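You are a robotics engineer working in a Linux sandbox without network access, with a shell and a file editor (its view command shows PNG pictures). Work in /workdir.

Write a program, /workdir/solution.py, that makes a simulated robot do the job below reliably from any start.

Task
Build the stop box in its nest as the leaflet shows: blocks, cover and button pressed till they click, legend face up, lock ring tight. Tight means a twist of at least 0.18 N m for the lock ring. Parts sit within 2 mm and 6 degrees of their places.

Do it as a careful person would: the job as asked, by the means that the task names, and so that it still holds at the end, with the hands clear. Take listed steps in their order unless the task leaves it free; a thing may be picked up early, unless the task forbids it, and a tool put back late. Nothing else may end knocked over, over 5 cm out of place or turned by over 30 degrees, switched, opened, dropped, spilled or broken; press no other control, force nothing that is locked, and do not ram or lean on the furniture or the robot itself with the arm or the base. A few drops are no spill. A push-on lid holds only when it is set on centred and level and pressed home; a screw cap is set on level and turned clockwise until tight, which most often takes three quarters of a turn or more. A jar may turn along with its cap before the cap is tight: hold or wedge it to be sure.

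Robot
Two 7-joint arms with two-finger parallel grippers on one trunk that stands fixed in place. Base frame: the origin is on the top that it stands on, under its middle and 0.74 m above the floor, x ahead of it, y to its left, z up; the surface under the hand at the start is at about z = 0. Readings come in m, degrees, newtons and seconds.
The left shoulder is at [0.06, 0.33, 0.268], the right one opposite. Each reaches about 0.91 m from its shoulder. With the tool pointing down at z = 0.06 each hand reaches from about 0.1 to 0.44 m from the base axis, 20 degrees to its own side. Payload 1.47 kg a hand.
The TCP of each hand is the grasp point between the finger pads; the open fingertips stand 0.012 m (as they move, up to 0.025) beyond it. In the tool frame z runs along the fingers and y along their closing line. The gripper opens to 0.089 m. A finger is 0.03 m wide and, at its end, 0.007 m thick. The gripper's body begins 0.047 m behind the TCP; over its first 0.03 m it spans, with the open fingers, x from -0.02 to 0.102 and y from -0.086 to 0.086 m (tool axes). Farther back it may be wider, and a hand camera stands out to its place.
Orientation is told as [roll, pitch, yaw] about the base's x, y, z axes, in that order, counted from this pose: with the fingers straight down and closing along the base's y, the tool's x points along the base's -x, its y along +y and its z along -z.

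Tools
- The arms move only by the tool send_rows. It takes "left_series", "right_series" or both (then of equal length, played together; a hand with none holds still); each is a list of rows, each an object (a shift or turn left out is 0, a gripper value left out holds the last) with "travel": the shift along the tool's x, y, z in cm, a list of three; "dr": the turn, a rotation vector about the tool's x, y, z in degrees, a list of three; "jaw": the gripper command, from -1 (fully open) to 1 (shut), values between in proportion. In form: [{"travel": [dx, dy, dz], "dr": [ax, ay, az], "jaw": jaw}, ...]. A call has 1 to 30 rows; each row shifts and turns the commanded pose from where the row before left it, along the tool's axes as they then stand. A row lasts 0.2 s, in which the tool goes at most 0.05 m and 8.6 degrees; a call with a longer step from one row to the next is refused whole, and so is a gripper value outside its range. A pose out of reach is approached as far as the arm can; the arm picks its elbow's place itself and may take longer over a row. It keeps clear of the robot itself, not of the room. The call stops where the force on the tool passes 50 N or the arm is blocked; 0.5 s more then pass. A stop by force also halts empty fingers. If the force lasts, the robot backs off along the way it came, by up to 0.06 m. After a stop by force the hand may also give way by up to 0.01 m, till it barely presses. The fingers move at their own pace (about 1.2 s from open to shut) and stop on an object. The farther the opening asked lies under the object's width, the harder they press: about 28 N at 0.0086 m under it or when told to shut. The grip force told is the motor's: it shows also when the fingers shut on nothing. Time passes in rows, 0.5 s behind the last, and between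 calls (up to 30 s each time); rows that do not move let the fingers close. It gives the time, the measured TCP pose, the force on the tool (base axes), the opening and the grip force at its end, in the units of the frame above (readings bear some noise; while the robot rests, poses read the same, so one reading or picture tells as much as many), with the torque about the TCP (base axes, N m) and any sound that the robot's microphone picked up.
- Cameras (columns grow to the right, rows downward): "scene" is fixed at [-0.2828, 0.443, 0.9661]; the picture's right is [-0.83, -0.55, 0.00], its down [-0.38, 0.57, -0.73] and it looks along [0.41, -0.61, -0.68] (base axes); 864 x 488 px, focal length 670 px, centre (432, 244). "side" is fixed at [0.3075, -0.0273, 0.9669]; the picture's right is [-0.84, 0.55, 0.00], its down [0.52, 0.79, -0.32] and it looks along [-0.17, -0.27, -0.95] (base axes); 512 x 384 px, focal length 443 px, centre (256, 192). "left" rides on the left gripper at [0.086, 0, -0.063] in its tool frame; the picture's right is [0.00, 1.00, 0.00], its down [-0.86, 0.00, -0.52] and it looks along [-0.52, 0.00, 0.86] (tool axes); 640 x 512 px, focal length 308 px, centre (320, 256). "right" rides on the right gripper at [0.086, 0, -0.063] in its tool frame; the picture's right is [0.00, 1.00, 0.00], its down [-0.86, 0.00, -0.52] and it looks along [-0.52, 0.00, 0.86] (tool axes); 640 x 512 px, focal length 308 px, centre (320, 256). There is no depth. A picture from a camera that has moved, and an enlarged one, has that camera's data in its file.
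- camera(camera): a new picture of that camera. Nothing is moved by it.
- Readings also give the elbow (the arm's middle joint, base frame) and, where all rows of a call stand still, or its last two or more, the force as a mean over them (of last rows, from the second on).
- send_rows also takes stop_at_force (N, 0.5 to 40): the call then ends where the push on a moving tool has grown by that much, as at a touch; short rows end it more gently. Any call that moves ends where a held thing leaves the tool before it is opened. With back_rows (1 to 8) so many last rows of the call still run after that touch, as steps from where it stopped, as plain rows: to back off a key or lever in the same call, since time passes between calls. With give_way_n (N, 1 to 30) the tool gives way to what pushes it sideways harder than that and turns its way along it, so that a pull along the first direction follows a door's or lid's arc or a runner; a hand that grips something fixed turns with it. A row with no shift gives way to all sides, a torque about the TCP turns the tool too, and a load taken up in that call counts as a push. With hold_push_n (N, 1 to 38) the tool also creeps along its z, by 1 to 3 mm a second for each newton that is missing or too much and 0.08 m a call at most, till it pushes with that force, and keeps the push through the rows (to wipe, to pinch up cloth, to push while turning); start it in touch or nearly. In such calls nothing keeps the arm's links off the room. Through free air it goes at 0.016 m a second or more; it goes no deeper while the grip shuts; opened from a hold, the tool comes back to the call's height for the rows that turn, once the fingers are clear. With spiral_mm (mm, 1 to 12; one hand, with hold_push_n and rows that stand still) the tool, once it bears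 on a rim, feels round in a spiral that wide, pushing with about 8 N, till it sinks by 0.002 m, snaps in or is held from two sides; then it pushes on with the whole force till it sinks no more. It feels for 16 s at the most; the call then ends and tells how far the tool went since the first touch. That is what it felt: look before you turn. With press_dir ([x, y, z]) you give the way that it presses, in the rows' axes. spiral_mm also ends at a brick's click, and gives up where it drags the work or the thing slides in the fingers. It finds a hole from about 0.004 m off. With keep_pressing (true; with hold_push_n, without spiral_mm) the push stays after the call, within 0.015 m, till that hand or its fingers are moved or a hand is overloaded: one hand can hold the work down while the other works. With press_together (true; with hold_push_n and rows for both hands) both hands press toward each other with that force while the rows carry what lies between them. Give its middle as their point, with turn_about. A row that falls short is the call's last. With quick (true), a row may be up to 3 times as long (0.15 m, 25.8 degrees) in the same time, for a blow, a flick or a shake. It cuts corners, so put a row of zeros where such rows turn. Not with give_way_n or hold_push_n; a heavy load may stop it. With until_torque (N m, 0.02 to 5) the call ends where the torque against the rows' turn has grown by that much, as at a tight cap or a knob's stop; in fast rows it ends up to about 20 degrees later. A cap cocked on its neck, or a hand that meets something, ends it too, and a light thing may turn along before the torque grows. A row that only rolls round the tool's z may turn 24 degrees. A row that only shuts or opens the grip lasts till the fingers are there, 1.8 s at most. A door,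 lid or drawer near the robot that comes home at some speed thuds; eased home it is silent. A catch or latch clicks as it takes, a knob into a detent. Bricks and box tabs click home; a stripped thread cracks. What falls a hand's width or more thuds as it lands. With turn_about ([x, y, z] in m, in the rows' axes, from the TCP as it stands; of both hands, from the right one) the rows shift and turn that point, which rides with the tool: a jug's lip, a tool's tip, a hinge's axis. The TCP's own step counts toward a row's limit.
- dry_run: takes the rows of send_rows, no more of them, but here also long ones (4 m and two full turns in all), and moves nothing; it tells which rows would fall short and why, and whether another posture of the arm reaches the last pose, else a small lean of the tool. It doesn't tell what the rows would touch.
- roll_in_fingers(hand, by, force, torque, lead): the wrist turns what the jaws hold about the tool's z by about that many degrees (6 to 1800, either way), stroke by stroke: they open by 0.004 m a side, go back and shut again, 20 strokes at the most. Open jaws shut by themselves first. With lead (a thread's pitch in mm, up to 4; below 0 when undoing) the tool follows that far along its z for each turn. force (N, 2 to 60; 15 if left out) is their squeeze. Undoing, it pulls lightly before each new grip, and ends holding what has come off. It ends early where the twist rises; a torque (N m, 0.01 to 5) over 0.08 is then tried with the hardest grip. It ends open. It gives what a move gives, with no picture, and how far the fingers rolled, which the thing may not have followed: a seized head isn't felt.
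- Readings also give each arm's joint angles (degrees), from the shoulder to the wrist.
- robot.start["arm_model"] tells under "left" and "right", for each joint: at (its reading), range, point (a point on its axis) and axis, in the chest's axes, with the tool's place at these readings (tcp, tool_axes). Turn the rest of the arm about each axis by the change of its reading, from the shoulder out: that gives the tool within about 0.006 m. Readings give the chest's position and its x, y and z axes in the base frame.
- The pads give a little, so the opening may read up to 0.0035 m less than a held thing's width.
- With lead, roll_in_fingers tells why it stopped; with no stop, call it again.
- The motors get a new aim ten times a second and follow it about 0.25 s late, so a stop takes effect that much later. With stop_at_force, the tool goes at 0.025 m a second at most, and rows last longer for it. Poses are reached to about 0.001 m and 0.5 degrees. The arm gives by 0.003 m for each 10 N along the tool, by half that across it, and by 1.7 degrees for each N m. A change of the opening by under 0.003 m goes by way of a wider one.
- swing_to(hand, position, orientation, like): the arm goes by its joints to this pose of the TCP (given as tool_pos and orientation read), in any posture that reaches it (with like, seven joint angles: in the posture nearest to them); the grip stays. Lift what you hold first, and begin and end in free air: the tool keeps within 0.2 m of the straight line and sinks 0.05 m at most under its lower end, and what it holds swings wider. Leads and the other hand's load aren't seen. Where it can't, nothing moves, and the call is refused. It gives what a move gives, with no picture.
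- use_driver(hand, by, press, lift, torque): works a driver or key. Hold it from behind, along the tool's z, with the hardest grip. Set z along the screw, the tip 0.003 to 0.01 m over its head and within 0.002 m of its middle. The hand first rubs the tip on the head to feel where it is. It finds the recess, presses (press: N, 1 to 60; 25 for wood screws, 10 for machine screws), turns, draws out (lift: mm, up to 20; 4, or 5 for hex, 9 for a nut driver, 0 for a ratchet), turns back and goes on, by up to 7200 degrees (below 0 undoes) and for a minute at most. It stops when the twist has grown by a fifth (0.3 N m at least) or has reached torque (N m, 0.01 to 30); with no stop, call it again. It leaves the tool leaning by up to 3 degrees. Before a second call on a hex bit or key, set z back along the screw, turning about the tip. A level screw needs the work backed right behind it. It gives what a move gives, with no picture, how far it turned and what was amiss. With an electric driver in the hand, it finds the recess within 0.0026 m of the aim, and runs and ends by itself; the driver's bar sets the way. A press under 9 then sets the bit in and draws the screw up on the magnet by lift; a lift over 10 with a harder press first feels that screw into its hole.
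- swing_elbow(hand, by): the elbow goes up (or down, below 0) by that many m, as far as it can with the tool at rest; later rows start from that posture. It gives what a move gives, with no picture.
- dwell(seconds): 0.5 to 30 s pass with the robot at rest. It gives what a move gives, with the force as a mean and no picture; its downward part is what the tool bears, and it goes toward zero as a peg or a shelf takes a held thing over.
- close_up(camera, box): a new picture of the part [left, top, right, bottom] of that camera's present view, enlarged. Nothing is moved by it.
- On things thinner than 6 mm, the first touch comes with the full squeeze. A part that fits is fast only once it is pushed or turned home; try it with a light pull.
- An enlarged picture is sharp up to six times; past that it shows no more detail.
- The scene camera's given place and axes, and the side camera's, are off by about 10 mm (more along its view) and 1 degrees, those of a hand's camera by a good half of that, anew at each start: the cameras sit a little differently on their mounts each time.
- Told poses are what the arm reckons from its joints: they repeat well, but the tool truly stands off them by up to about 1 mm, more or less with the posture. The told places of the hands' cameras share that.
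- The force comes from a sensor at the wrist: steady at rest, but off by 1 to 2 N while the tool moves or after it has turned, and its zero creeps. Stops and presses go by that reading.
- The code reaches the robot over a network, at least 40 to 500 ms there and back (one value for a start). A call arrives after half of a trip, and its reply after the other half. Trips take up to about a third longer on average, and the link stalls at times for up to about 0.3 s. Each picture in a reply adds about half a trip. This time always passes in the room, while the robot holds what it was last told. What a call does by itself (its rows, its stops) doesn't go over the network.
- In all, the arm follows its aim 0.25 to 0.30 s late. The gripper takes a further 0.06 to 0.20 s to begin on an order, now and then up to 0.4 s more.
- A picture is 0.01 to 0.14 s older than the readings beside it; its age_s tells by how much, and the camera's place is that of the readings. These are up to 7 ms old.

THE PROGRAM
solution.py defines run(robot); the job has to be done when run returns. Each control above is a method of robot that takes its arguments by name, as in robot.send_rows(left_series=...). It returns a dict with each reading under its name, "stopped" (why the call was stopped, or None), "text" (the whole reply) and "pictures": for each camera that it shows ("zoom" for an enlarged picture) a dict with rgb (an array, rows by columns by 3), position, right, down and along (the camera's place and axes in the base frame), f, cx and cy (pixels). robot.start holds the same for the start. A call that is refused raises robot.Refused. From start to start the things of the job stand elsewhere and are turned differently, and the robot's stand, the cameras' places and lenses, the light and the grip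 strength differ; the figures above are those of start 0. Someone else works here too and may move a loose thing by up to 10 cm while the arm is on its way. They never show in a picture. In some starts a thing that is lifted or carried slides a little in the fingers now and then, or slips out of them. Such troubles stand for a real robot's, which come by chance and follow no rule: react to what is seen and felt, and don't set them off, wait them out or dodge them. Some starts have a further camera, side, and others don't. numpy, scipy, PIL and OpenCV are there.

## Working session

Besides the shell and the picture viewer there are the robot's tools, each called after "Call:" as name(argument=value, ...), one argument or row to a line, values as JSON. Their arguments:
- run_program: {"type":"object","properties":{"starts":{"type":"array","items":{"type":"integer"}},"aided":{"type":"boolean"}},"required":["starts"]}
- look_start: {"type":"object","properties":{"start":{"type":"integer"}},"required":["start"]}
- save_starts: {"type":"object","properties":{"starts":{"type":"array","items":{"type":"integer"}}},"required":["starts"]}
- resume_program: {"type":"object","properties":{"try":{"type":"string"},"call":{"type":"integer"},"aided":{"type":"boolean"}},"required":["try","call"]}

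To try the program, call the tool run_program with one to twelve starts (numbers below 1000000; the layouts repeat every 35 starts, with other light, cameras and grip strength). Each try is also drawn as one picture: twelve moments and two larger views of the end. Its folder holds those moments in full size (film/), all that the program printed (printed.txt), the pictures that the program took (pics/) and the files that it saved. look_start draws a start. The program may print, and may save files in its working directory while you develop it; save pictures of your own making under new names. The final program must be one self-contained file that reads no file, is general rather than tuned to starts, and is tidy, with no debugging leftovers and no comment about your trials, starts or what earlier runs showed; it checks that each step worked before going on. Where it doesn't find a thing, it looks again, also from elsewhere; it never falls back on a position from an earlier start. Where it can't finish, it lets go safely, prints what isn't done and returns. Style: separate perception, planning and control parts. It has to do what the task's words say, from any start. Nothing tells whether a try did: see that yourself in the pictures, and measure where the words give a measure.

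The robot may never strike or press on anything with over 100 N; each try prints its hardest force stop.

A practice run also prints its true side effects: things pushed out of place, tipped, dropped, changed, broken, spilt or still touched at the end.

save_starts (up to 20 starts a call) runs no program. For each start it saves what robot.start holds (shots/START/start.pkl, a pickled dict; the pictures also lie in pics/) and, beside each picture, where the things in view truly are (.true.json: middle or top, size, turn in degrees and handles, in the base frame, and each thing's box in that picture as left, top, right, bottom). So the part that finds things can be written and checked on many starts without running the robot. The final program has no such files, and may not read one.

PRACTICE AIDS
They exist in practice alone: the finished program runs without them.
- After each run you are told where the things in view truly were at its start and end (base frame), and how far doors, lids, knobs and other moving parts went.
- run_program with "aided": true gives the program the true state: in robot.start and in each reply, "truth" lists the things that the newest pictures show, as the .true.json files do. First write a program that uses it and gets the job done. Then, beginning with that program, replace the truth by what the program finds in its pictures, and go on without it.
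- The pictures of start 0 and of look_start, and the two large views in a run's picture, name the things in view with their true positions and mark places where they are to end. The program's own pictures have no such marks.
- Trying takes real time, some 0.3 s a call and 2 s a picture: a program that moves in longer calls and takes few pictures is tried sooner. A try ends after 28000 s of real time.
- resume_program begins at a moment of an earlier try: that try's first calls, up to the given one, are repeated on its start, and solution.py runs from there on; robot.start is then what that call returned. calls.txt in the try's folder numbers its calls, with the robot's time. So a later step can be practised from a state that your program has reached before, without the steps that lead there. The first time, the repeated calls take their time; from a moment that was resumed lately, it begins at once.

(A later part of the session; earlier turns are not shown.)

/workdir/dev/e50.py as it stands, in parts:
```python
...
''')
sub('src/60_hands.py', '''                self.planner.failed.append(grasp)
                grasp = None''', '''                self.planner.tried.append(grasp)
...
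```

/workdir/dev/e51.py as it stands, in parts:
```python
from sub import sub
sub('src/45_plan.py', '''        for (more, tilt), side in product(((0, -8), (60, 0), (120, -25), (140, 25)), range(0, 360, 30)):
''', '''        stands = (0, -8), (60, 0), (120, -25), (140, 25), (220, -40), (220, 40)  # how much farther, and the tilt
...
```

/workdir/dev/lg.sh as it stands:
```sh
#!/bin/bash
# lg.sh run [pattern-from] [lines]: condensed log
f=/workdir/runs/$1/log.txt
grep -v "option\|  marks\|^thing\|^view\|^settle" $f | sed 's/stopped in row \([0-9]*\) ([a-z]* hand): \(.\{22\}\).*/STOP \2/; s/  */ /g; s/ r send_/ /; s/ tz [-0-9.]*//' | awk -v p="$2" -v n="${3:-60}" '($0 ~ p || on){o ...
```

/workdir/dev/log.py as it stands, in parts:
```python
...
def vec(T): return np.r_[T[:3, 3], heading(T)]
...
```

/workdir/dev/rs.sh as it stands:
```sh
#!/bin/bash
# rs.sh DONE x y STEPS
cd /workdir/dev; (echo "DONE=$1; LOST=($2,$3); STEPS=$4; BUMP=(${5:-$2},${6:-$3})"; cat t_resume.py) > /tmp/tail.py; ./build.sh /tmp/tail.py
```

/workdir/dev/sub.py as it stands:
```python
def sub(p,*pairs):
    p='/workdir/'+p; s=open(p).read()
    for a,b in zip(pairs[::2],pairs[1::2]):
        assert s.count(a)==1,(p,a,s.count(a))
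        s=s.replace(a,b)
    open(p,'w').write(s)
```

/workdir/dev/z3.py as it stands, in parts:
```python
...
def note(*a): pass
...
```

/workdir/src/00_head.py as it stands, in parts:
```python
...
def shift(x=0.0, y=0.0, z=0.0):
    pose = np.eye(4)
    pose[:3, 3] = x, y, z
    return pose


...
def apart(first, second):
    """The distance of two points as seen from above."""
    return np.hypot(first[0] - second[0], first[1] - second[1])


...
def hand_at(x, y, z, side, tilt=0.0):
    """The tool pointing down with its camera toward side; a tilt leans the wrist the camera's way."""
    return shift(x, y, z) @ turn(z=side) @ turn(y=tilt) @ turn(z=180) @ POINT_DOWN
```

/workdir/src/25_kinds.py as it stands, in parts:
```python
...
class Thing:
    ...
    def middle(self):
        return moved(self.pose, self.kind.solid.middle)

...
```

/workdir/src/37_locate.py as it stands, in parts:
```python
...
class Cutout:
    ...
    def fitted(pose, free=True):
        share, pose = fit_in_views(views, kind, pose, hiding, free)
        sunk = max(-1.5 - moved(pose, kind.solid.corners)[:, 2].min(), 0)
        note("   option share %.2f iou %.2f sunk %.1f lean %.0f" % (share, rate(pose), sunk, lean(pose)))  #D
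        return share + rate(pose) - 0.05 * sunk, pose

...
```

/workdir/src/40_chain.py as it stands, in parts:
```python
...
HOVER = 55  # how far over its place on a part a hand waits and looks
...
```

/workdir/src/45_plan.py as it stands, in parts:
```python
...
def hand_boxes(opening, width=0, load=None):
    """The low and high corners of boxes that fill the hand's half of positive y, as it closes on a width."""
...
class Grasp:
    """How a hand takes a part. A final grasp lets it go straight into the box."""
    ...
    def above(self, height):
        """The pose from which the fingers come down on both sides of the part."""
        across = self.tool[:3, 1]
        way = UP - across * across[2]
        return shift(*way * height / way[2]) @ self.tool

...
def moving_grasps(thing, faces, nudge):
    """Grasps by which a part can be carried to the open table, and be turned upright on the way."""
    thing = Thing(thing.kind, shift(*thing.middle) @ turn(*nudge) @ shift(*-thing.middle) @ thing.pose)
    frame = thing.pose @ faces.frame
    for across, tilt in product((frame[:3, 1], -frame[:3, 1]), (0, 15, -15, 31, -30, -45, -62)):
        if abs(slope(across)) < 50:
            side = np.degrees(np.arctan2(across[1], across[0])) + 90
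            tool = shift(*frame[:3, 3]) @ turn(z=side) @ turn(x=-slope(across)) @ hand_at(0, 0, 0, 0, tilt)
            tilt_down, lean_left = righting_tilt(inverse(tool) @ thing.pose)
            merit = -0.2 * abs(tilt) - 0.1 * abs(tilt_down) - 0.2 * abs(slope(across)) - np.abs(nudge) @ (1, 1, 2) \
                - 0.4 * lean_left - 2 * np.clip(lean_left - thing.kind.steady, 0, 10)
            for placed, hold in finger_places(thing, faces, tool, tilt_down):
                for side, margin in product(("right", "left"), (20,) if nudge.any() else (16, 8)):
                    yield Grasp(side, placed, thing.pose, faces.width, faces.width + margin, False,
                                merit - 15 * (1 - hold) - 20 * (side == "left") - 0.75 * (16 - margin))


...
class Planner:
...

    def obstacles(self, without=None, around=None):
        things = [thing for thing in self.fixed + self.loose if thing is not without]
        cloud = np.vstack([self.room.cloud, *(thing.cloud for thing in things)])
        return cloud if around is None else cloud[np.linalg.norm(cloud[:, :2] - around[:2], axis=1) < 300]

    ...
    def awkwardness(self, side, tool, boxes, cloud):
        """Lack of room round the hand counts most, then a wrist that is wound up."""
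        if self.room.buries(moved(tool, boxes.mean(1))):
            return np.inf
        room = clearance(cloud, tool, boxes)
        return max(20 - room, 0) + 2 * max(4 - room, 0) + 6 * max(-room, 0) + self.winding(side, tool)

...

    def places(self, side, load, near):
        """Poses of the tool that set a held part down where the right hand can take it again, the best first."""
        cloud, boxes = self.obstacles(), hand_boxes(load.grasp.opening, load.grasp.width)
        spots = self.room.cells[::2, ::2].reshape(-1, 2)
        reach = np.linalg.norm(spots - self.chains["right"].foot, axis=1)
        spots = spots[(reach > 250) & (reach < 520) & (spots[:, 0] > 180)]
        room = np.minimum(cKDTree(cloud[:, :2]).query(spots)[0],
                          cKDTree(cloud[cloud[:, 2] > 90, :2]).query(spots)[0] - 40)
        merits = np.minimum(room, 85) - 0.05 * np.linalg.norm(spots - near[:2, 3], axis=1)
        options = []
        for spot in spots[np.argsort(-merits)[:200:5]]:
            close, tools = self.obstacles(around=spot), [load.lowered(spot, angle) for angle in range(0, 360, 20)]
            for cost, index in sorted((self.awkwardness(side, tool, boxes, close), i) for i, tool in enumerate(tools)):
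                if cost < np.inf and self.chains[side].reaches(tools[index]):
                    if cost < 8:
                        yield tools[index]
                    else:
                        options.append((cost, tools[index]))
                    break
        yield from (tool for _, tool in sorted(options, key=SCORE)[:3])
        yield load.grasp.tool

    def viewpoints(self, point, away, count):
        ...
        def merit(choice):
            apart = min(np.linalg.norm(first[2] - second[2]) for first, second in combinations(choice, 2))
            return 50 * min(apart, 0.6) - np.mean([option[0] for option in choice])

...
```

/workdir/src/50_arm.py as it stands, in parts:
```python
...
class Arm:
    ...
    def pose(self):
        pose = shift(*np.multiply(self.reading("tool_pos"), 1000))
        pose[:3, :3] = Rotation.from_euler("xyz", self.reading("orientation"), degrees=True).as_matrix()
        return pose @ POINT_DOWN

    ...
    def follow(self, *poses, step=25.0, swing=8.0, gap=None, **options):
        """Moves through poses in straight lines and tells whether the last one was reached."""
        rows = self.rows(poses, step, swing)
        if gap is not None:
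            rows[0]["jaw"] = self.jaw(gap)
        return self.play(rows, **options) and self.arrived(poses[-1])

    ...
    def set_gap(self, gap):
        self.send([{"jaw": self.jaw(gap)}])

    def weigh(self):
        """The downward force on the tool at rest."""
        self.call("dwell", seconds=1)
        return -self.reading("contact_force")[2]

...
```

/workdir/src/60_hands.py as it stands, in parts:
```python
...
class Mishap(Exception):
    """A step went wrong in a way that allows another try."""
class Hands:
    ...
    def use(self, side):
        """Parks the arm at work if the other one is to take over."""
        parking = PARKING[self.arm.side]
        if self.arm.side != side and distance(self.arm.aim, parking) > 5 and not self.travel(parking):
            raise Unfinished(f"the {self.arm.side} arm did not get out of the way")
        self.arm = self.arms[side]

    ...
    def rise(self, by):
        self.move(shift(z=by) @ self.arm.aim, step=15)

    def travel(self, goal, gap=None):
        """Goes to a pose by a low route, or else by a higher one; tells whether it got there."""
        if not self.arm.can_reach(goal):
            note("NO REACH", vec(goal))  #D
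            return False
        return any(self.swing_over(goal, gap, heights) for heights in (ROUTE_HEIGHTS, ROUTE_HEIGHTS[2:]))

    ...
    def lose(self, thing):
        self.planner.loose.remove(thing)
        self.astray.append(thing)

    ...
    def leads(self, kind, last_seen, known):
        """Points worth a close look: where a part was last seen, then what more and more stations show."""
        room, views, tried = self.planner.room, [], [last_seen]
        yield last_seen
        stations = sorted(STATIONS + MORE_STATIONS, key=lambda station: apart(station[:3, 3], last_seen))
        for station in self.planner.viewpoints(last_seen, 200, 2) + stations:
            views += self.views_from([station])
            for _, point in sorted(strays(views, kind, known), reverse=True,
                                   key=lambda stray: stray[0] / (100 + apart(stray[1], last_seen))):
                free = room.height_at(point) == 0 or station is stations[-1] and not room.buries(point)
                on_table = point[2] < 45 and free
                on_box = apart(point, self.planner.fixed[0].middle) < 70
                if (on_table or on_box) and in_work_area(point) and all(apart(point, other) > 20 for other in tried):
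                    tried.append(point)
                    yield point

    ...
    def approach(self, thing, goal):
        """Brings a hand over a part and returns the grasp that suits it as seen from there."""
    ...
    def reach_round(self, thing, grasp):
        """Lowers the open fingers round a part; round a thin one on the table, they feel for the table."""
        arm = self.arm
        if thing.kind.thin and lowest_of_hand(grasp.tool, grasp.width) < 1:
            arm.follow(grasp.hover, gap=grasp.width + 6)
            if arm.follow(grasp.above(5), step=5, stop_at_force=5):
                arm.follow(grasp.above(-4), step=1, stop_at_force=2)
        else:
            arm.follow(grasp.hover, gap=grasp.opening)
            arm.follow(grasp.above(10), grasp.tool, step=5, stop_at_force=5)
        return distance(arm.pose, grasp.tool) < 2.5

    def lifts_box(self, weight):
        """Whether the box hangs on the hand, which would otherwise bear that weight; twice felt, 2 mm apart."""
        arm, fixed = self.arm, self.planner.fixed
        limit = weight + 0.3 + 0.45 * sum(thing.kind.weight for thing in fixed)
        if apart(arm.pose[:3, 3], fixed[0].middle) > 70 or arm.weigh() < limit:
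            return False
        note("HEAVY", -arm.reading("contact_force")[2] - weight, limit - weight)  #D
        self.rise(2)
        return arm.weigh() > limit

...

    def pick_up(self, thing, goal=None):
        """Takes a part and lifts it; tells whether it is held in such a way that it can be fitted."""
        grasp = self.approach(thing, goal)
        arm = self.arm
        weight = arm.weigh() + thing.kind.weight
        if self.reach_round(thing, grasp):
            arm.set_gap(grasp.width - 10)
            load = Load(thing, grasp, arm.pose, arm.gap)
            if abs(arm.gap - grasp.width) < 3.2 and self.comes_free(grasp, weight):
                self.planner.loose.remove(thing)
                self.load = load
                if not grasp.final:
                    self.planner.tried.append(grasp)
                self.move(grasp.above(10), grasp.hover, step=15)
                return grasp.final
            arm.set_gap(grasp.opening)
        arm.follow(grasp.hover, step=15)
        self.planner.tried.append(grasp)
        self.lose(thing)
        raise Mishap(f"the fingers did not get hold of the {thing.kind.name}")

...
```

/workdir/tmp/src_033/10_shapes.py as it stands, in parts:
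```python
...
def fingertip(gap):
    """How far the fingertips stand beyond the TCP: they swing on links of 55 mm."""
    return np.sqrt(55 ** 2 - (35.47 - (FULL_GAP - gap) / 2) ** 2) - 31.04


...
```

```bash
cd /workdir; grep -E "^(GRASP|MISHAP|locate|NOT FREE|HEAVY|PUT|LEAD|FAULT|SLIPPED)|stopped|heard" runs/051_start197/log.txt | cut -c1-210 | sed 's/  */ /g' | head -90; grep -l "thread" runs/05*/log.txt runs/04*/log.txt
```

```text
FAULTS {'ring': 6, 'gland': 5, 'red block': 3}
GRASP red block right [ 170.08 -454.08 0. -3. ] lean 0 tool [ 169.68 -461.81 48.87 -93. ] tilt 15 12 28 False cost 5
GRASP red block right [ 169.33 -453.56 0. 9.88] lean 0 tool [ 170.65 -461.18 48.87 -80.12] tilt 15 12 28 False cost 5
 78.4 r send_ 9 [ 231. -530.4 48.1 -20.2] F [ 0. -0.3 0.2] tz -0.01 gap 12.0 21.9 J [ -8 -2 158 -17] stopped in row 6 (right hand): the force on the tool changed by as much as was asked; the commanded
PUT ASIDE [ 224.11 -527.87 0.03 69.8 ] lean 0 True
GRASP red block right [ 224.11 -527.87 0. 69.8 ] lean 0 tool [ 226.53 -521.3 54.36 69.8 ] tilt 0 34 49 True cost -15
FAULT red block [ 333.5 -356.6 149.8 -89.6]
 106.8 r send_ 4 [ 342.3 -364. 152.5 -80.8] F [ 0.1 0.4 -0.2] tz -0.02 gap 40.0 0.0 J [-23 6 151 85] heard: thud
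SLIPPED red block
MISHAP the red block slipped out of the fingers
LEAD red block [ 333.3 -349.43 32. ]
locate red block 1.73 flat 0.75 [ 333.11 -352.14 25.15] lean 90.2 180.0
GRASP red block right [ 355.1 -352.52 25.24 -96.19] lean 90 tool [ 333.03 -352.14 42.89 -90.98] tilt 0 43 51 False cost 107
 165.6 r send_ 13 [ 333.6 -352.1 58.5 -90.8] F [0.2 0.1 1.7] tz 0.01 gap 51.6 0.2 J [-18 2 168 86] stopped in row 11 (right hand): the force on the tool changed by as much as was asked; the commanded p
MISHAP the fingers did not get hold of the red block
LEAD red block [ 333.3 -349.43 32. ]
locate red block 1.69 flat 0.76 [ 333.51 -352.13 25.51] lean 90.9 180.0
GRASP red block left [ 355.51 -352.48 25.86 -47.6 ] lean 91 tool [ 324.26 -351.74 40.5 179.34] tilt 15 34 50 False cost 97
MISHAP the fingers did not get hold of the red block
LEAD red block [ 333.3 -349.43 32. ]
locate red block 1.69 flat 0.75 [ 335.93 -352.15 25.74] lean 89.4 180.0
GRASP red block right [ 313.93 -351.79 25.5 82.94] lean 89 tool [ 337.44 -353.5 38.85 0.69] tilt 16 34 50 False cost 89
MISHAP the fingers did not get hold of the red block
LEAD red block [ 333.3 -349.43 32. ]
locate red block 1.69 flat 0.73 [ 332.19 -352.23 25.33] lean 90.4 180.0
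GRASP red block right [ 354.19 -352.6 25.48 80.13] lean 90 tool [ 321.19 -352.57 37.69 -0.95] tilt 2 34 50 False cost 112
 344.2 r send_ 12 [ 321.6 -353. 43. -0.8] F [0.2 0.5 1.1] tz -0.01 gap 50.0 0.1 J [-16 -1 170 -10] stopped in row 12 (right hand): the force on the tool changed by as much as was asked; the commanded 
MISHAP the fingers did not get hold of the red block
LEAD red block [ 333.3 -349.43 32. ]
locate red block 1.70 flat 0.74 [ 332.33 -352.3 25.3 ] lean 90.4 180.0
GRASP red block right [ 354.33 -352.68 25.45 74.39] lean 90 tool [ 332.3 -347.85 41.87 -91.1 ] tilt 15 43 51 False cost 117
 409.2 r send_ 12 [ 332.1 -347.7 51.5 -91. ] F [-0.3 0.2 0.2] tz 0.0 gap 50.4 0.2 J [-15 0 167 120] stopped in row 12 (right hand): the force on the tool changed by as much as was asked; the commanded
MISHAP the fingers did not get hold of the red block
LEAD red block [ 333.3 -349.43 32. ]
locate red block 1.21 flat 0.15 [ 330.13 -349.54 110.28] lean 131.3 0.0
LEAD red block [ 519.7 -384. 43. ]
locate red block 1.07 flat 0.75 [ 517.76 -382.19 42.44] lean 161.9 180.0
```

View /workdir/runs/051_start197/pics/137_zoom.png

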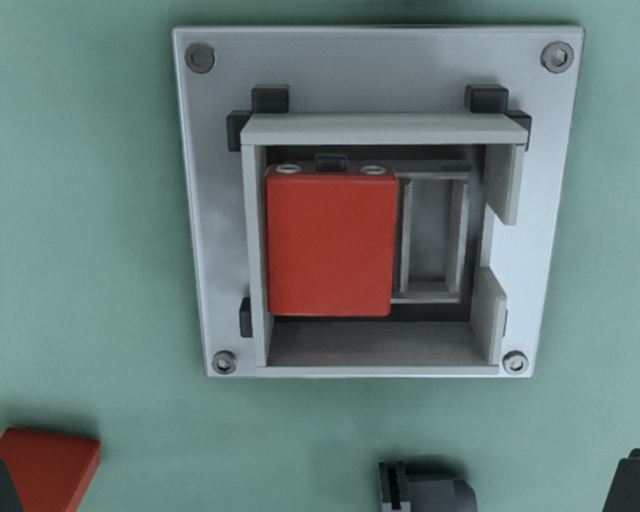

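```bash
cd /workdir/dev; cat > e52.py <<'EOF'
from sub import sub
sub('src/45_plan.py',
'''    def places(self, side, load, near):''',
'''    def drag(self, thing):
        """Where the shut fingers press on a part that is hemmed in, and the level shift that gives it most room."""
        own, cloud = thing.cloud, self.obstacles(thing, thing.middle)
        walls = cKDTree(cloud[cloud[:, 2] > thing.middle[2], :2])
        way = max(product(range(-16, 17), repeat=2),
                  key=lambda way: np.log(np.minimum(walls.query(own[:, :2] + way)[0], 14) + 0.1).mean())
        tools = [hand_at(*thing.middle[:2], own[:, 2].max() + fingertip(0), side) for side in range(0, 360, 15)]
        tool = min(tools, key=lambda tool: self.awkwardness("right", tool, hand_boxes(0), cloud))
        return Grasp("right", tool, thing.pose, 0, 0, False, 0), way

    def places(self, side, load, near):''',
'''                for side, margin in product(("right", "left"), (20,) if nudge.any() else (16, 8)):
                    yield Grasp(side, placed, thing.pose, faces.width, faces.width + margin, False,
                                merit - 15 * (1 - hold) - 20 * (side == "left") - 0.75 * (16 - margin))''',
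'''                for side, (margin, risk) in product(("right", "left"), margins):
                    yield Grasp(side, placed, thing.pose, faces.width, faces.width + margin, False,
                                merit - 15 * (1 - hold) - 20 * (side == "left") - risk)''',
'''    frame = thing.pose @ faces.frame
    for across, tilt''',
'''    frame = thing.pose @ faces.frame
    margins = [(20, -3)] if nudge.any() else [(16, 0), (8, 6), (3, 18)]  # of the opening, each with its risk
    for across, tilt''')
sub('src/60_hands.py',
'''    def pick_up(self, thing, goal=None):
        """Takes a part and lifts it; tells whether it is held in such a way that it can be fitted."""
        grasp = self.approach(thing, goal)''',
'''    def draw_clear(self, thing):
        """Slides a part that lies flat in the box away from the walls, so that the fingers fit beside it."""
        touch, way = self.planner.drag(thing)
        note("DRAG", way, vec(touch.tool))  #D
        if np.hypot(*way) > 2.5 and sum(map(touch.resembles, self.planner.tried)) < 3:
            self.planner.tried.append(touch)
            self.use(touch.side)
            if self.travel(touch.hover, 0):
                self.arm.follow(touch.above(6), step=5, stop_at_force=3)
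                self.arm.follow(touch.above(-3), step=1, stop_at_force=2)
                self.arm.follow(shift(*way) @ self.arm.aim, step=1, hold_push_n=3)
                self.rise(HOVER)
                self.lose(thing)
                raise Mishap(f"the {thing.kind.name} had to be drawn away from the wall of the box")

    def pick_up(self, thing, goal=None):
        """Takes a part and lifts it; tells whether it is held in such a way that it can be fitted."""
        if apart(thing.middle, self.planner.fixed[0].middle) < 25 and thing.cloud[:, 2].max() < 36:
            self.draw_clear(thing)
        grasp = self.approach(thing, goal)''',
'''            arm.set_gap(grasp.opening)
        arm.follow(grasp.hover, step=15)
''',
'''        arm.set_gap(max(grasp.opening - 4, grasp.width + 1.5))
        arm.follow(grasp.hover, step=15)
''')
EOF
PYTHONPATH=.:$PYTHONPATH python3 e52.py; ./rs.sh 0 333 -352 1; grep -n "" /workdir/runs/051_start197/calls.txt | sed -n 100,112p | cut -c1-150; cat /workdir/src/35_room.py /workdir/src/40_chain.py; head -12 /workdir/src/45_plan.py
```

```text
100:100 105.2 s swing_to
101:101 106.8 s send_rows
102:102 107.7 s send_rows
103:103 108.5 s send_rows
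104:104 110.0 s send_rows
105:105 111.0 s send_rows
106:106 112.5 s send_rows
107:107 112.9 s dry_run
108:108 114.7 s send_rows
109:109 116.4 s swing_to
110:110 116.5 s dry_run
111:111 117.7 s send_rows
112:112 117.8 s close_up
class Room:
    """What stands on the table besides the job's things: the space that no picture has shown to be empty."""
    CELL, LEVEL, TALLEST, WALL = 8, 12, 300, 600

    def __init__(self, views, things):
        self.cells = np.moveaxis(np.mgrid[-160:800:self.CELL, -880:600:self.CELL], 0, -1).astype(float)
        self.heights = np.full(self.cells.shape[:2], self.TALLEST)
        for view in views:
            self.carve(view, self.clear_pixels(view, things))
        if views:
            beyond = (self.cells[..., 0] > 520) | (self.cells[..., 1] < -650)  # where no hand has been
            self.heights[beyond & (self.heights == self.TALLEST)] = self.WALL
        lowest = ndimage.minimum_filter(self.heights, 3)
        layers = [np.insert(self.cells[(lowest <= level) & (level <= self.heights)], 2, level, axis=1)
                  for level in range(self.LEVEL, self.WALL + 1, self.LEVEL)]
        self.cloud = np.vstack([TRUNK.cloud, *layers])  # of its surface only
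        self.core = ndimage.minimum_filter(self.heights, 7) * bool(views)

    def cell(self, points):
        index = np.round((points[..., :2] - self.cells[0, 0]) / self.CELL).astype(int)
        return tuple(np.clip(index, 0, np.subtract(self.heights.shape, 1)).T)

    def height_at(self, point):
        return self.heights[self.cell(point)]

    def buries(self, points):
        """Whether any of the points lies deep inside something that is higher than the parts."""
        return np.any(self.core[self.cell(points)] > np.maximum(points[..., 2], 100))

    def forget(self, thing):
        """Clears the bump that a part left in the map while it was not known."""
        if self.height_at(thing.middle) > 0:
            reach = thing.kind.solid.radius + 15
            self.cloud = self.cloud[np.linalg.norm((self.cloud - thing.middle) * (1, 1, 0.4), axis=1) > reach]

    @staticmethod
    def clear_pixels(view, things):
        """Where a view shows the table with its white tape, or a known thing with its shadow."""
        scale = view.focal / view.pose[2, 3]
        clear = ~closed(view.colours != TABLE, 4)
        for thing in things:
            clear |= grown(view.silhouette(thing.kind.solid, thing.pose), 8 * scale)
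        clear |= closed(clear, 18 * scale) & np.isin(view.colours, (WHITE, GREY, DARK))
        return closed(clear, 6 * scale) & (view.colours != HIDDEN)

    def carve(self, view, clear):
        for level in range(0, self.TALLEST, self.LEVEL):
            pixels = view.project(np.insert(self.cells, 2, level, axis=2)).round().astype(int)
            empty = view.inside(pixels) & (self.heights > level)
            empty[empty] = clear[pixels[empty][:, 1], pixels[empty][:, 0]]
            self.heights[empty] = level



# ======================================================================================
# Planning: postures, grasps and routes
# ======================================================================================

ROUTE_HEIGHTS = (150, 200, 260, 330, 400)
HOVER = 55  # how far over its place on a part a hand waits and looks


class Chain:
    """The seven joints of an arm."""

    def __init__(self, model, chest):
        self.rest = np.array(model["at"])
        self.limits = np.array(model["range"]) + (3, -3)
        self.points = moved(chest, np.multiply(model["point"], 1000))
        self.axes = np.array(model["axis"]) @ chest[:3, :3].T
        self.axes /= np.linalg.norm(self.axes, axis=1, keepdims=True)
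        tool = shift(*np.multiply(model["tcp"], 1000))
        tool[:3, :3] = Rotation.from_matrix(np.transpose(model["tool_axes"])).as_matrix()
        self.tool = chest @ tool
        self.foot = self.points[0, :2]

    def forward(self, joints):
        """The tool's pose, and a point on each joint's axis with its direction."""
        frame, points, axes = np.eye(4), [], []
        for point, axis, angle in zip(self.points, self.axes, joints - self.rest):
            points.append(moved(frame, point))
            axes.append(frame[:3, :3] @ axis)
            step = turn(*axis * angle)
            step[:3, 3] = point - step[:3, :3] @ point
            frame = frame @ step
        return frame @ self.tool, np.array(points), np.array(axes)

    def bearing(self, pose):
        x, y = pose[:2, 3] - self.foot
        return np.degrees(np.arctan2(y, x))

    def posture(self, goal):
        """The joint angles for a pose, or None. The elbow is on top, and leans a little when tightly folded."""
        sense, bearing = np.sign(self.axes[0, 2]), self.bearing(goal)
        if abs(bearing) > 125:
            return None
        joints = np.array([sense * bearing, 0, 0, 130, 0, 50, sense * wrap(bearing - heading(goal))])
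        for _ in range(25):
            tool, points, axes = self.forward(joints)
            miss = np.r_[(goal[:3, 3] - tool[:3, 3]) / 4, tool[:3, :3] @ turn_between(tool, goal)]
            slopes = np.vstack([np.radians(np.cross(axes, tool[:3, 3] - points)).T / 4, axes.T])
            elbow = np.clip(165 - joints[3], -12, 0) - joints[2]
            step = np.linalg.lstsq(np.vstack([slopes, 0.01 * np.eye(7)[2]]), np.r_[miss, 0.01 * elbow], rcond=None)[0]
            before, joints = joints, np.clip(joints + step / max(1, np.abs(step).max() / 30), *self.limits.T)
            if np.abs(joints - before).max() < 0.05:
                break
        return joints if np.linalg.norm(miss) < 0.3 else None

    def reaches(self, goal, hover=None):
        """Whether the arm can come down to a pose, straight or by way of another, with its links clear of the trunk.

        Near its foot it gains a little more by leaning its elbow.
        """
        outward = turn(z=self.bearing(goal))[:3, 0]
        if self.posture(goal) is None and self.posture(shift(*20 * outward) @ goal) is None:
            return False
        above = self.posture(at_height(goal if hover is None else hover, ROUTE_HEIGHTS[0]))
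        if above is None:
            return False
        joints = self.forward(above)[1]
        return np.linalg.norm(np.linspace(joints[:-1, :2], joints[1:, :2], 12), axis=2).min() > 88


STATIONS = [hand_at(x, y, 380, side, tilt) for x, y, side, tilt in (
    (380, -480, -25, -19), (300, -400, -10, -12), (360, -230, 0, 0), (250, -150, 45, -19), (400, -50, 35, -19),
    (340, 60, 20, 0))]
MORE_STATIONS = [hand_at(x, y, 380, side, tilt) for x, y, side, tilt in (
    (200, 120, 70, -19), (340, -520, -20, 0), (200, -520, -60, -19))]
PARKING = {"left": hand_at(290, 523, 380, 40), "right": hand_at(290, -523, 380, -40)}
TILT_LIMITS = -72, 32  # beyond these the wrist or the camera would meet the table
LOWEST_TIP = 0.5


def in_work_area(point):
    return -30 < point[0] < 640 and -740 < point[1] < 400
```

```bash
cd /workdir/dev; cat > e53.py <<'EOF'
from sub import sub
sub('src/45_plan.py',
'''    def obstacles(self, without=None, around=None):''',
'''    def from_box(self, point):
        return apart(point, self.fixed[0].middle)

    def obstacles(self, without=None, around=None):''')
sub('src/60_hands.py',
'''        if apart(thing.middle, self.planner.fixed[0].middle) < 25 and thing.cloud[:, 2].max() < 36:''',
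'''        if self.planner.from_box(thing.middle) < 25 and thing.cloud[:, 2].max() < 36:''',
'''        arm.set_gap(max(grasp.opening - 4, grasp.width + 1.5))
        arm.follow(grasp.hover, step=15)
''',
'''            arm.set_gap(grasp.opening)
        elif self.planner.from_box(thing.middle) < 40 and arm.gap > grasp.width + 6:
            arm.set_gap(arm.gap - 4)  # the fingers may be wedged between the walls
        arm.follow(grasp.hover, step=15)
''',
'''                on_box = apart(point, self.planner.fixed[0].middle) < 70
''',
'''                on_box = self.planner.from_box(point) < 70
''',
'''        arm, fixed = self.arm, self.planner.fixed
        limit = weight + 0.3 + 0.45 * sum(thing.kind.weight for thing in fixed)
        if apart(arm.pose[:3, 3], fixed[0].middle) > 70 or arm.weigh() < limit:''',
'''        arm, planner = self.arm, self.planner
        limit = weight + 0.3 + 0.45 * sum(thing.kind.weight for thing in planner.fixed)
        if planner.from_box(arm.pose[:3, 3]) > 70 or arm.weigh() < limit:''')
sub('src/45_plan.py',
'''            apart = min(np.linalg.norm(first[2] - second[2]) for first, second in combinations(choice, 2))
            return 50 * min(apart, 0.6) - np.mean([option[0] for option in choice])''',
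'''            spread = min(np.linalg.norm(first[2] - second[2]) for first, second in combinations(choice, 2))
            return 50 * min(spread, 0.6) - np.mean([option[0] for option in choice])''')
EOF
PYTHONPATH=.:$PYTHONPATH python3 e53.py; ./rs.sh 0 333 -352 1
```

```text
(no output)
```

Call:
resume_program(
  try="051_start197",
  call=106,
  aided=true,
)

```text
start 197: the program ran to its end; ended at 621 s after 399 calls; force stops 0; side effects: none; picture: runs/052_start197/film.png
truly, at the start (base frame, m): cable gland middle [0.226, -0.388, 0.01], turned -85.0 degrees; legend plate middle [0.358, -0.06, 0.018], turned -90.0 degrees; stop box cover middle [0.364, -0.585, 0.031], turned 20.0 degrees; lock ring middle [0.412, -0.376, 0.005], turned 127.0 degrees; mushroom button middle [0.38, -0.483, 0.014], turned -59.0 degrees; red contact block middle [0.169, -0.454, 0.022], turned -170.0 degrees; green contact block middle [0.337, -0.184, 0.022], turned -103.0 degrees; red contact block middle [0.245, -0.251, 0.022], turned 170.0 degrees; leaflet middle [0.589, -0.261, 0.133], turned -88.0 degrees; joint cover middle [0.323, 0.225, 0.083], turned -90.0 degrees; worn brake disc middle [0.283, 0.09, 0.008], turned -80.0 degrees; leaflet middle [0.622, 0.295, 0.133], turned -90.0 degrees; stop box base middle [0.333, -0.365, 0.021], turned -90.0 degrees
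truly, at the end (base frame, m): cable gland middle [0.226, -0.388, 0.01], turned -85.0 degrees; legend plate middle [0.358, -0.06, 0.018], turned -90.0 degrees; stop box cover middle [0.364, -0.585, 0.031], turned 20.0 degrees; lock ring middle [0.412, -0.376, 0.005], turned 127.0 degrees; mushroom button middle [0.38, -0.483, 0.014], turned -59.0 degrees; red contact block middle [0.333, -0.349, 0.032], turned 90.0 degrees; green contact block middle [0.337, -0.184, 0.022], turned -103.0 degrees; red contact block middle [0.245, -0.251, 0.022], turned 170.0 degrees; stop box base middle [0.333, -0.365, 0.021], turned -90.0 degrees; leaflet middle [0.589, -0.261, 0.133], turned -88.0 degrees; joint cover middle [0.323, 0.225, 0.083], turned -90.0 degrees
Trying again: the red block had to be drawn away from the wall of the box.
Trying again: the red block had to be drawn away from the wall of the box.
Trying again: the fingers did not get hold of the red block.
Trying again: the fingers did not get hold of the red block.
Trying again: the fingers did not get hold of the red block.
```

```bash
cd /workdir; grep -E "^(GRASP|MISHAP|locate|NOT FREE|HEAVY|PUT|LEAD|FAULT|SLIPPED|DRAG|truth)|stopped|heard" runs/052_start197/log.txt | cut -c1-210 | sed 's/  */ /g' | head -70; dev/lg.sh 052_start197 "^DRAG" 12
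```

```text
LEAD red block [ 333.38 -348.82 32. ]
locate red block 1.73 flat 0.74 [ 333.1 -352.19 25.31] lean 90.5 180.0
truth red block err [-3.9 -0.19 0.31] yaw 47.3 tilt 90 lean 90.5 [0.019, 0.031]
DRAG (0, -13) [ 333.1 -352.19 55.35 -0. ]
 187.9 r send_ 10 [ 333.3 -352.2 55.5 0.1] F [-0.7 0. 0.5] tz -0.01 gap 0.0 19.3 J [-17 0 168 -5] stopped in row 9 (right hand): the force on the tool changed by as much as was asked; the commande
MISHAP the red block had to be drawn away from the wall of the box
LEAD red block [ 333.38 -348.82 32. ]
locate red block 1.79 flat 0.68 [ 336.57 -364.71 25.45] lean 89.9 180.0
truth red block err [ 0.57 -0.71 0.45] yaw 9.9 tilt 90 lean 89.9 [0.019, 0.031]
DRAG (-3, 0) [ 336.57 -364.71 54.79 -90. ]
 230.5 r send_ 10 [ 336.6 -364.5 55.6 -89.8] F [0.5 0. 0.5] tz 0.02 gap 0.0 18.7 J [-16 0 167 82] stopped in row 8 (right hand): the force on the tool changed by as much as was asked; the commanded po
MISHAP the red block had to be drawn away from the wall of the box
LEAD red block [ 333.38 -348.82 32. ]
locate red block 1.83 flat 0.73 [ 333.85 -364.69 25.53] lean 89.9 180.0
truth red block err [-0.15 0.31 0.53] yaw 84.7 tilt 90 lean 89.9 [0.019, 0.031]
DRAG (-1, 0) [ 333.85 -364.69 54.96 -0. ]
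GRASP red block right [ 311.86 -364.27 25.5 -78.29] lean 90 tool [ 338.21 -364.61 49.24 -1.21] tilt 15 34 42 False cost 43
 271.6 r send_ 12 [ 337.9 -364.8 52.4 -1.1] F [0. 0.4 1.2] tz 0.04 gap 42.0 0.1 J [ -5 0 154 -3] stopped in row 12 (right hand): the force on the tool changed by as much as was asked; the commanded p
MISHAP the fingers did not get hold of the red block
LEAD red block [ 333.38 -348.82 32. ]
locate red block 1.79 flat 0.72 [ 333.93 -364.74 25.62] lean 89.8 180.0
truth red block err [-0.07 0.26 0.62] yaw 17.3 tilt 90 lean 89.8 [0.019, 0.031]
DRAG (-1, 0) [ 333.93 -364.74 55. -0. ]
GRASP red block right [ 311.94 -364.29 25.55 -147.74] lean 90 tool [ 331.93 -364.74 43.09 -1.19] tilt 0 34 42 False cost 63
 319.1 r send_ 13 [ 332.6 -364.7 52.1 -1.2] F [-0.3 -0.2 1.6] tz 0.01 gap 41.6 0.0 J [-16 0 168 -6] stopped in row 12 (right hand): the force on the tool changed by as much as was asked; the commande
MISHAP the fingers did not get hold of the red block
LEAD red block [ 333.38 -348.82 32. ]
locate red block 1.84 flat 0.78 [ 334.47 -364.9 25.37] lean 89.6 180.0
truth red block err [0.47 0.1 0.37] yaw -88.0 tilt 90 lean 89.6 [0.019, 0.031]
DRAG (-1, 0) [ 334.47 -364.9 55.13 -90. ]
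GRASP red block right [ 312.48 -364.48 25.2 108.04] lean 90 tool [ 338.85 -364.47 49.13 -1.44] tilt 15 34 42 False cost 83
 373.8 r send_ 12 [ 339.4 -364.2 52.7 -1.4] F [ 0. -0.1 1.1] tz 0.02 gap 42.0 0.0 J [ -5 0 154 -2] stopped in row 12 (right hand): the force on the tool changed by as much as was asked; the commande
MISHAP the fingers did not get hold of the red block
LEAD red block [ 333.38 -348.82 32. ]
locate red block 1.79 flat 0.75 [ 334.61 -364.88 25.23] lean 89.8 180.0
truth red block err [0.61 0.12 0.23] yaw -65.7 tilt 90 lean 89.8 [0.019, 0.031]
DRAG (-1, 0) [ 334.61 -364.88 54.66 -0. ]
GRASP red block right [ 312.61 -364.4 25.14 -49.72] lean 90 tool [ 333.33 -364.75 49.6 -1.18] tilt 15 34 42 False cost 91
 432.6 r send_ 13 [ 333.5 -364.4 52. -1.4] F [-0.9 -0.4 1. ] tz 0.03 gap 42.4 0.1 J [-22 -14 180 2] stopped in row 13 (right hand): the force on the tool changed by as much as was asked; the commande
 450.8 r send_ 8 [ 236. -104.4 35.6 -79.9] F [ 0. -0.5 1.1] tz -0.01 gap 34.0 21.4 J [ 40 0 114 169] stopped in row 6 (right hand): the force on the tool changed by as much as was asked; the commande
PUT ASIDE [ 238.12 -116.09 2.68 -79.79] lean 33 False
LEAD red block [ 240.21 -127.78 15. ]
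locate red block 1.92 flat 1.92 [ 241.64 -135.14 6.16] lean 89.7 90.0
truth red block err [0.66 0.85 0.05] yaw -24.8 tilt 90 lean 90.0 [0.0, 0.012]
GRASP red block right [ 237.69 -113.51 6.05 -104.82] lean 90 tool [ 241.3 -133.18 23.86 -79.6 ] tilt 0 34 50 False cost 44
 505.6 r send_ 8 [ 205.1 -109.5 26.2 -80.6] F [ 0.9 -0.6 5.8] tz -0.12 gap 34.0 22.8 J [ 40 0 116 171] stopped in row 6 (right hand): the force on the tool changed by as much as was asked; the commande
PUT ASIDE [ 207.17 -121. 1.29 99.93] lean 18 False
LEAD red block [ 208.31 -127.85 15. ]
locate red block 1.89 flat 1.89 [ 211.9 -148.41 6.05] lean 89.9 90.0
truth red block err [-0.1 0.59 0.05] yaw 25.0 tilt 90 lean 90.0 [0.0, 0.012]
GRASP red block right [ 208.11 -126.74 6.05 -54.99] lean 90 tool [ 212.28 -150.56 28.62 99.92] tilt 45 34 50 False cost 40
 556.6 r send_ 9 [ 244.1 -122.2 29.6 80.1] F [ 0.2 -0.2 0.5] tz -0.04 gap 34.0 23.1 J [ 10 1 142 -12] stopped in row 7 (right hand): the force on the tool changed by as much as was asked; the commande
PUT ASIDE [ 241.29 -138.66 0.78 -99.83] lean 13 False
LEAD red block [ 240.41 -143.53 15. ]
locate red block 1.82 flat 1.75 [ 241.26 -138.5 22.78] lean 0.1 0.0
truth red block err [0.25 0.6 0. ] yaw 0.5 tilt 0 lean 0.0 [0.0, 0.044]
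GRASP red block right [ 241.25 -138.4 0. -99.45] lean 0 tool [ 242.4 -131.49 54.36 80.55] tilt 0 34 49 True cost -16
truth red block err [0.21 0.36 0. ] yaw 0.2 tilt 0 lean 0.0 [0.0, 0.044]
truth red block err [0.02 0. 0.3 ] yaw 0.3 tilt 0 lean 0.3 [0.058, 0.102]
 616.4 r send_ 26 [ 333.9 -356.2 64.6 -89.7] F [-0.7 0.2 -1.1] tz 0.01 gap 34.0 22.2 J [-19 3 167 83] heard: snap stopped in row 26 (right hand): the force on the tool changed by as much as was asked;
truth red block err [0.38 0.18 0. ] yaw 0.1 tilt 0 lean 0.0 [0.01, 0.054]
DRAG (0, -13) [ 333.1 -352.19 55.35 -0. ]
 176.0  2 [ 339.5 -359.4 150.3 119.8] F [-0.2 -0.4 -0.1] gap 88.8 0.1 J [ -28 0 156 -134]
 178.1  1 [ 339.7 -359.3 150.2 119.8] F [-0.1 -0.4 -0.1] gap 0.0 19.2 J [ -28 0 156 -134]
 181.5 r swing 0 [ 333.1 -352.7 150.6 0. ] F [ 0. -0.2 -0.1] gap 0.0 18.8 J [-35 0 161 -5]
 182.8  2 [ 333.2 -352.2 110.7 0.1] F [ 0.1 -0.2 0. ] gap 0.0 18.3 J [-29 0 165 -5]
 185.5  10 [ 332.9 -352.2 61. 0.1] F [0.6 0.2 0. ] gap 0.0 19.0 J [-19 0 168 -5]
 187.9  10 [ 333.3 -352.2 55.5 0.1] F [-0.7 0. 0.5] gap 0.0 19.3 J [-17 0 168 -5] STOP the force on the tool 
 191.2  13 [ 333.5 -365.2 55.5 0. ] F [-0.8 1.2 3.1] gap 0.0 18.8 J [-17 -2 168 -7]
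 192.7  4 [ 332.6 -365.2 109.5 0.1] F [-0.1 -0.4 0.2] gap 0.0 19.4 J [-28 -2 165 -7]
MISHAP the red block had to be drawn away from the wall of the box
LEAD red block [ 333.38 -348.82 32. ]
 194.4  2 [ 332.8 -364.6 149.2 0.1] F [ 0.3 -0.4 0.4] gap 0.0 18.4 J [-34 -1 161 -7]
```

```bash
cd /workdir/dev; cat > e54.py <<'EOF'
from sub import sub
sub('src/45_plan.py',
'''                for side, (margin, risk) in product(("right", "left"), margins):
                    yield Grasp(side, placed, thing.pose, faces.width, faces.width + margin, False,
                                merit - 15 * (1 - hold) - 20 * (side == "left") - risk)''',
'''                for side, margin in product(("right", "left"), (20,) if nudge.any() else (16, 8)):
                    yield Grasp(side, placed, thing.pose, faces.width, faces.width + margin, False,
                                merit - 15 * (1 - hold) - 20 * (side == "left") - 0.75 * (16 - margin))''',
'''    margins = [(20, -3)] if nudge.any() else [(16, 0), (8, 6), (3, 18)]  # of the opening, each with its risk
''', '',
'''    def obstacles(self, without=None, around=None):''',
'''    def in_box(self, thing, below):
        """Whether a part lies between the walls of the box, with its top below that height."""
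        return self.from_box(thing.middle) < 25 and thing.cloud[:, 2].max() < below

    def obstacles(self, without=None, around=None):''')
sub('src/60_hands.py',
'''        if self.planner.from_box(thing.middle) < 25 and thing.cloud[:, 2].max() < 36:''',
'''        if self.planner.in_box(thing, below=36):''',
'''            arm.set_gap(grasp.opening)
        elif self.planner.from_box(thing.middle) < 40 and arm.gap > grasp.width + 6:
            arm.set_gap(arm.gap - 4)  # the fingers may be wedged between the walls
''',
'''            arm.set_gap(arm.gap + 4 if self.planner.in_box(thing, below=60) else grasp.opening)
''',
'''            arm.follow(grasp.above(10), grasp.tool, step=5, stop_at_force=5)
''',
'''            there = arm.follow(grasp.above(10), grasp.tool, step=5, stop_at_force=5)
            if not there and self.planner.in_box(thing, below=60):
                arm.set_gap(grasp.width + 3)  # the fingers may be wedged between the walls
                arm.follow(grasp.tool, step=2, stop_at_force=5)
''')
EOF
PYTHONPATH=.:$PYTHONPATH python3 e54.py; ./rs.sh 0 333 -352 1
```

```text
(no output)
```

Call:
resume_program(
  try="051_start197",
  call=106,
  aided=true,
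)

```text
start 197: the program crashed; ended at 1039 s after 649 calls; force stops 0; side effects: none; picture: runs/053_start197/film.png
truly, at the start (base frame, m): cable gland middle [0.226, -0.388, 0.01], turned -85.0 degrees; legend plate middle [0.358, -0.06, 0.018], turned -90.0 degrees; stop box cover middle [0.364, -0.585, 0.031], turned 20.0 degrees; lock ring middle [0.412, -0.376, 0.005], turned 127.0 degrees; mushroom button middle [0.38, -0.483, 0.014], turned -59.0 degrees; red contact block middle [0.169, -0.454, 0.022], turned -170.0 degrees; green contact block middle [0.337, -0.184, 0.022], turned -103.0 degrees; red contact block middle [0.245, -0.251, 0.022], turned 170.0 degrees; leaflet middle [0.589, -0.261, 0.133], turned -88.0 degrees; joint cover middle [0.323, 0.225, 0.083], turned -90.0 degrees; worn brake disc middle [0.283, 0.09, 0.008], turned -80.0 degrees; leaflet middle [0.622, 0.295, 0.133], turned -90.0 degrees; stop box base middle [0.333, -0.365, 0.021], turned -90.0 degrees
truly, at the end (base frame, m): cable gland middle [0.226, -0.388, 0.01], turned -85.0 degrees; legend plate middle [0.358, -0.06, 0.018], turned -90.0 degrees; stop box cover middle [0.364, -0.585, 0.031], turned 20.0 degrees; lock ring middle [0.412, -0.376, 0.005], turned 127.0 degrees; mushroom button middle [0.38, -0.483, 0.014], turned -59.0 degrees; red contact block middle [0.338, -0.364, 0.025], turned -24.0 degrees; green contact block middle [0.337, -0.184, 0.022], turned -103.0 degrees; red contact block middle [0.245, -0.251, 0.022], turned 170.0 degrees; stop box base middle [0.333, -0.365, 0.021], turned -90.0 degrees; leaflet middle [0.589, -0.261, 0.133], turned -88.0 degrees; joint cover middle [0.323, 0.225, 0.083], turned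 -90.0 degrees; worn brake disc middle [0.283, 0.09, 0.008], turned -80.0 degrees
Trying again: the red block had to be drawn away from the wall of the box.
Trying again: the fingers did not get hold of the red block.
Trying again: the red block had to be drawn away from the wall of the box.
Trying again: the fingers did not get hold of the red block.
Trying again: the red block had to be drawn away from the wall of the box.
Trying again: the red block had to be drawn away from the wall of the box.
Trying again: the fingers did not get hold of the red block.
Trying again: the fingers did not get hold of the red block.
Trying again: the fingers did not get hold of the red block.
Trying again: the fingers did not get hold of the red block.
Trying again: the fingers did not get hold of the red block.
Trying again: the fingers did not get hold of the red block.
Trying again: the fingers did not get hold of the red block.
Trying again: the fingers did not get hold of the red block.
Trying again: the fingers did not get hold of the red block.
Trying again: the fingers did not get hold of the red block.
Traceback (most recent call last):
  File "solution.py", line 2399, in run
    try: _resumed(robot)
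         ~~~~~~~~^^^^^^^
  File "solution.py", line 2417, in _resumed
    note("STEP", n); fit(KINDS[n])
                     ~~~^^^^^^^^^^
  File "solution.py", line 2225, in fit_block
    self.landmarks.append(self.place(Seat(kind, shift(pocket, 0, 10), side=0, clear=48, short_by=3.5, opening=44)))
                          ~~~~~~~~~~^^^^^^^^^^^^^^^^^^^^^^^^^^^^^^^^^^^^^^^^^^^^^^^^^^^^^^^^^^^^^^^^^^^^^^^^^^^^^^
  File "solution.py", line 2097, in place
    raise Unfinished(f"the {seat.kind.name} could not be fitted")
<run_path>.Unfinished: the red block could not be fitted
```

```bash
cd /workdir; grep -E "^(GRASP|MISHAP|locate|NOT FREE|HEAVY|PUT|FAULT|SLIPPED|DRAG)|stopped|heard" runs/053_start197/log.txt | cut -c1-170 | sed 's/  */ /g' | head -50
```

```text
locate red block 1.77 flat 0.76 [ 333.1 -352.21 24.86] lean 90.3 180.0
DRAG (0, -13) [ 333.1 -352.21 54.26 -0. ]
 192.6 r send_ 10 [ 332.9 -352.6 55.6 0.1] F [-0.7 -0.1 0.4] tz 0.0 gap 0.0 19.0 J [-17 0 168 -5] stopped in row 8 (right hand): the force on the tool changed
MISHAP the red block had to be drawn away from the wall of the box
locate red block 1.82 flat 0.72 [ 333.49 -364.38 24.94] lean 90.3 180.0
DRAG (0, -1) [ 333.49 -364.38 54.53 -0. ]
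GRASP red block left [ 355.49 -364.72 25.05 -69.9 ] lean 90 tool [ 329.17 -364.02 48.58 179.3 ] tilt 15 34 42 False cost 66
 245.0 l send_ 12 [ 329.1 -363.7 52.6 179.5] F [0.2 0.2 0.6] tz 0.01 gap 41.6 0.5 J [ 71 0 36 -103] stopped in row 12 (left hand): the force on the tool chang
 247.7 l send_ 3 [ 328.9 -363.5 53. 179.3] F [0. 0.8 1.4] tz 0.0 gap 36.8 0.0 J [ 71 0 36 -103] stopped in row 3 (left hand): the force on the tool changed 
MISHAP the fingers did not get hold of the red block
locate red block 1.85 flat 0.67 [ 336.95 -364.3 24.64] lean 89.9 90.0
DRAG (-4, -1) [ 336.95 -364.3 54.2 -90. ]
 288.7 r send_ 9 [ 336.6 -364.7 55.3 -90. ] F [-0.1 0.3 0.6] tz 0.0 gap 0.0 19.1 J [-16 1 167 82] stopped in row 7 (right hand): the force on the tool changed 
MISHAP the red block had to be drawn away from the wall of the box
locate red block 1.82 flat 0.79 [ 331.51 -364.98 24.87] lean 90.1 180.0
DRAG (2, 0) [ 331.51 -364.98 54.81 -90. ]
GRASP red block right [ 353.51 -365.27 24.91 -88.06] lean 90 tool [ 333.52 -364.23 45.11 -0.78] tilt 2 34 42 False cost 75
 338.4 r send_ 12 [ 333.6 -364.6 53.2 -0.8] F [-0.5 0.1 1.4] tz 0.02 gap 42.0 0.3 J [-16 0 168 -2] stopped in row 12 (right hand): the force on the tool chang
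 341.0 r send_ 5 [ 333.4 -364.3 53.9 -0.8] F [-0.4 0.8 1.6] tz 0.01 gap 37.2 0.2 J [-17 0 168 -2] stopped in row 3 (right hand): the force on the tool changed
MISHAP the fingers did not get hold of the red block
locate red block 1.87 flat 0.77 [ 335.88 -365.24 24.89] lean 90.0 180.0
DRAG (-3, 0) [ 335.88 -365.24 54.61 -90. ]
 379.9 r send_ 9 [ 336.2 -365.4 55.6 -90.1] F [0.1 0.2 0.5] tz 0.01 gap 0.0 18.9 J [-16 2 167 82] stopped in row 8 (right hand): the force on the tool changed by
MISHAP the red block had to be drawn away from the wall of the box
locate red block 1.83 flat 0.80 [ 330.38 -365.39 24.84] lean 89.6 180.0
DRAG (3, 0) [ 330.38 -365.39 54.25 -90. ]
 418.9 r send_ 10 [ 329.7 -365.6 55.6 -90.1] F [0.4 0.1 0.8] tz 0.01 gap 0.0 20.2 J [-18 2 168 82] stopped in row 8 (right hand): the force on the tool changed b
MISHAP the red block had to be drawn away from the wall of the box
locate red block 1.81 flat 0.72 [ 334.4 -365.29 24.9 ] lean 89.9 180.0
DRAG (-1, 0) [ 334.4 -365.29 54.53 -0. ]
GRASP red block right [ 356.4 -365.7 24.86 83.86] lean 90 tool [ 337.68 -364.92 47.2 -0.78] tilt 15 34 42 False cost 86
 473.2 r send_ 13 [ 337.9 -364.9 52.6 -0.7] F [0.1 0. 0.4] tz 0.0 gap 42.4 0.1 J [-21 -11 179 2] stopped in row 13 (right hand): the force on the tool changed b
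 475.6 r send_ 3 [ 337.8 -364.7 52.9 -0.7] F [-1.1 0.3 1.5] tz 0.01 gap 37.6 1.1 J [-21 -11 179 2] stopped in row 2 (right hand): the force on the tool changed
MISHAP the fingers did not get hold of the red block
locate red block 1.80 flat 0.72 [ 337.94 -365.52 25. ] lean 89.7 180.0
DRAG (-5, 0) [ 337.94 -365.52 54.91 -90. ]
GRASP red block right [ 315.95 -365.15 24.87 -81.32] lean 90 tool [ 342.32 -364.81 48.73 -1.48] tilt 15 34 42 False cost 65
 520.6 r send_ 13 [ 342.3 -364.7 53.1 -1.3] F [-0.3 -0.8 1.2] tz 0.0 gap 42.4 0.1 J [ -4 0 153 -1] stopped in row 13 (right hand): the force on the tool change
 523.1 r send_ 3 [ 342.5 -364.5 53.5 -1.3] F [-0.8 -0.1 1.1] tz 0.02 gap 37.2 0.1 J [ -4 0 153 -1] stopped in row 3 (right hand): the force on the tool changed
MISHAP the fingers did not get hold of the red block
locate red block 1.80 flat 0.70 [ 334.39 -365.41 24.89] lean 90.2 180.0
DRAG (-1, 0) [ 334.39 -365.41 54.42 -0. ]
GRASP red block right [ 356.39 -365.78 24.98 113.15] lean 90 tool [ 317.4 -364.95 42.25 -0.98] tilt 1 34 42 False cost 95
 578.8 r send_ 13 [ 317.4 -364.6 59.7 -1. ] F [-0.7 0.3 1. ] tz -0.02 gap 42.4 0.5 J [-22 0 171 -5] stopped in row 10 (right hand): the force on the tool chan
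 581.0 r send_ 9 [ 317.3 -365. 60.2 -1. ] F [-0.5 0. 1.9] tz 0.02 gap 37.2 0.5 J [-22 0 171 -5] stopped in row 3 (right hand): the force on the tool changed
MISHAP the fingers did not get hold of the red block
locate red block 1.79 flat 0.76 [ 333.82 -364.66 24.9 ] lean 89.4 180.0
DRAG (0, 0) [ 333.82 -364.66 54.71 -0. ]
GRASP red block right [ 355.82 -365.08 24.65 61.37] lean 89 tool [ 348.83 -364.41 50.05 -1.07] tilt 1 34 42 False cost 104
 638.9 r send_ 13 [ 349.1 -364. 59.7 -1. ] F [-0.5 0.1 -0.2] tz 0.01 gap 42.0 0.1 J [-15 0 165 -3] stopped in row 12 (right hand): the force on the tool chang
```

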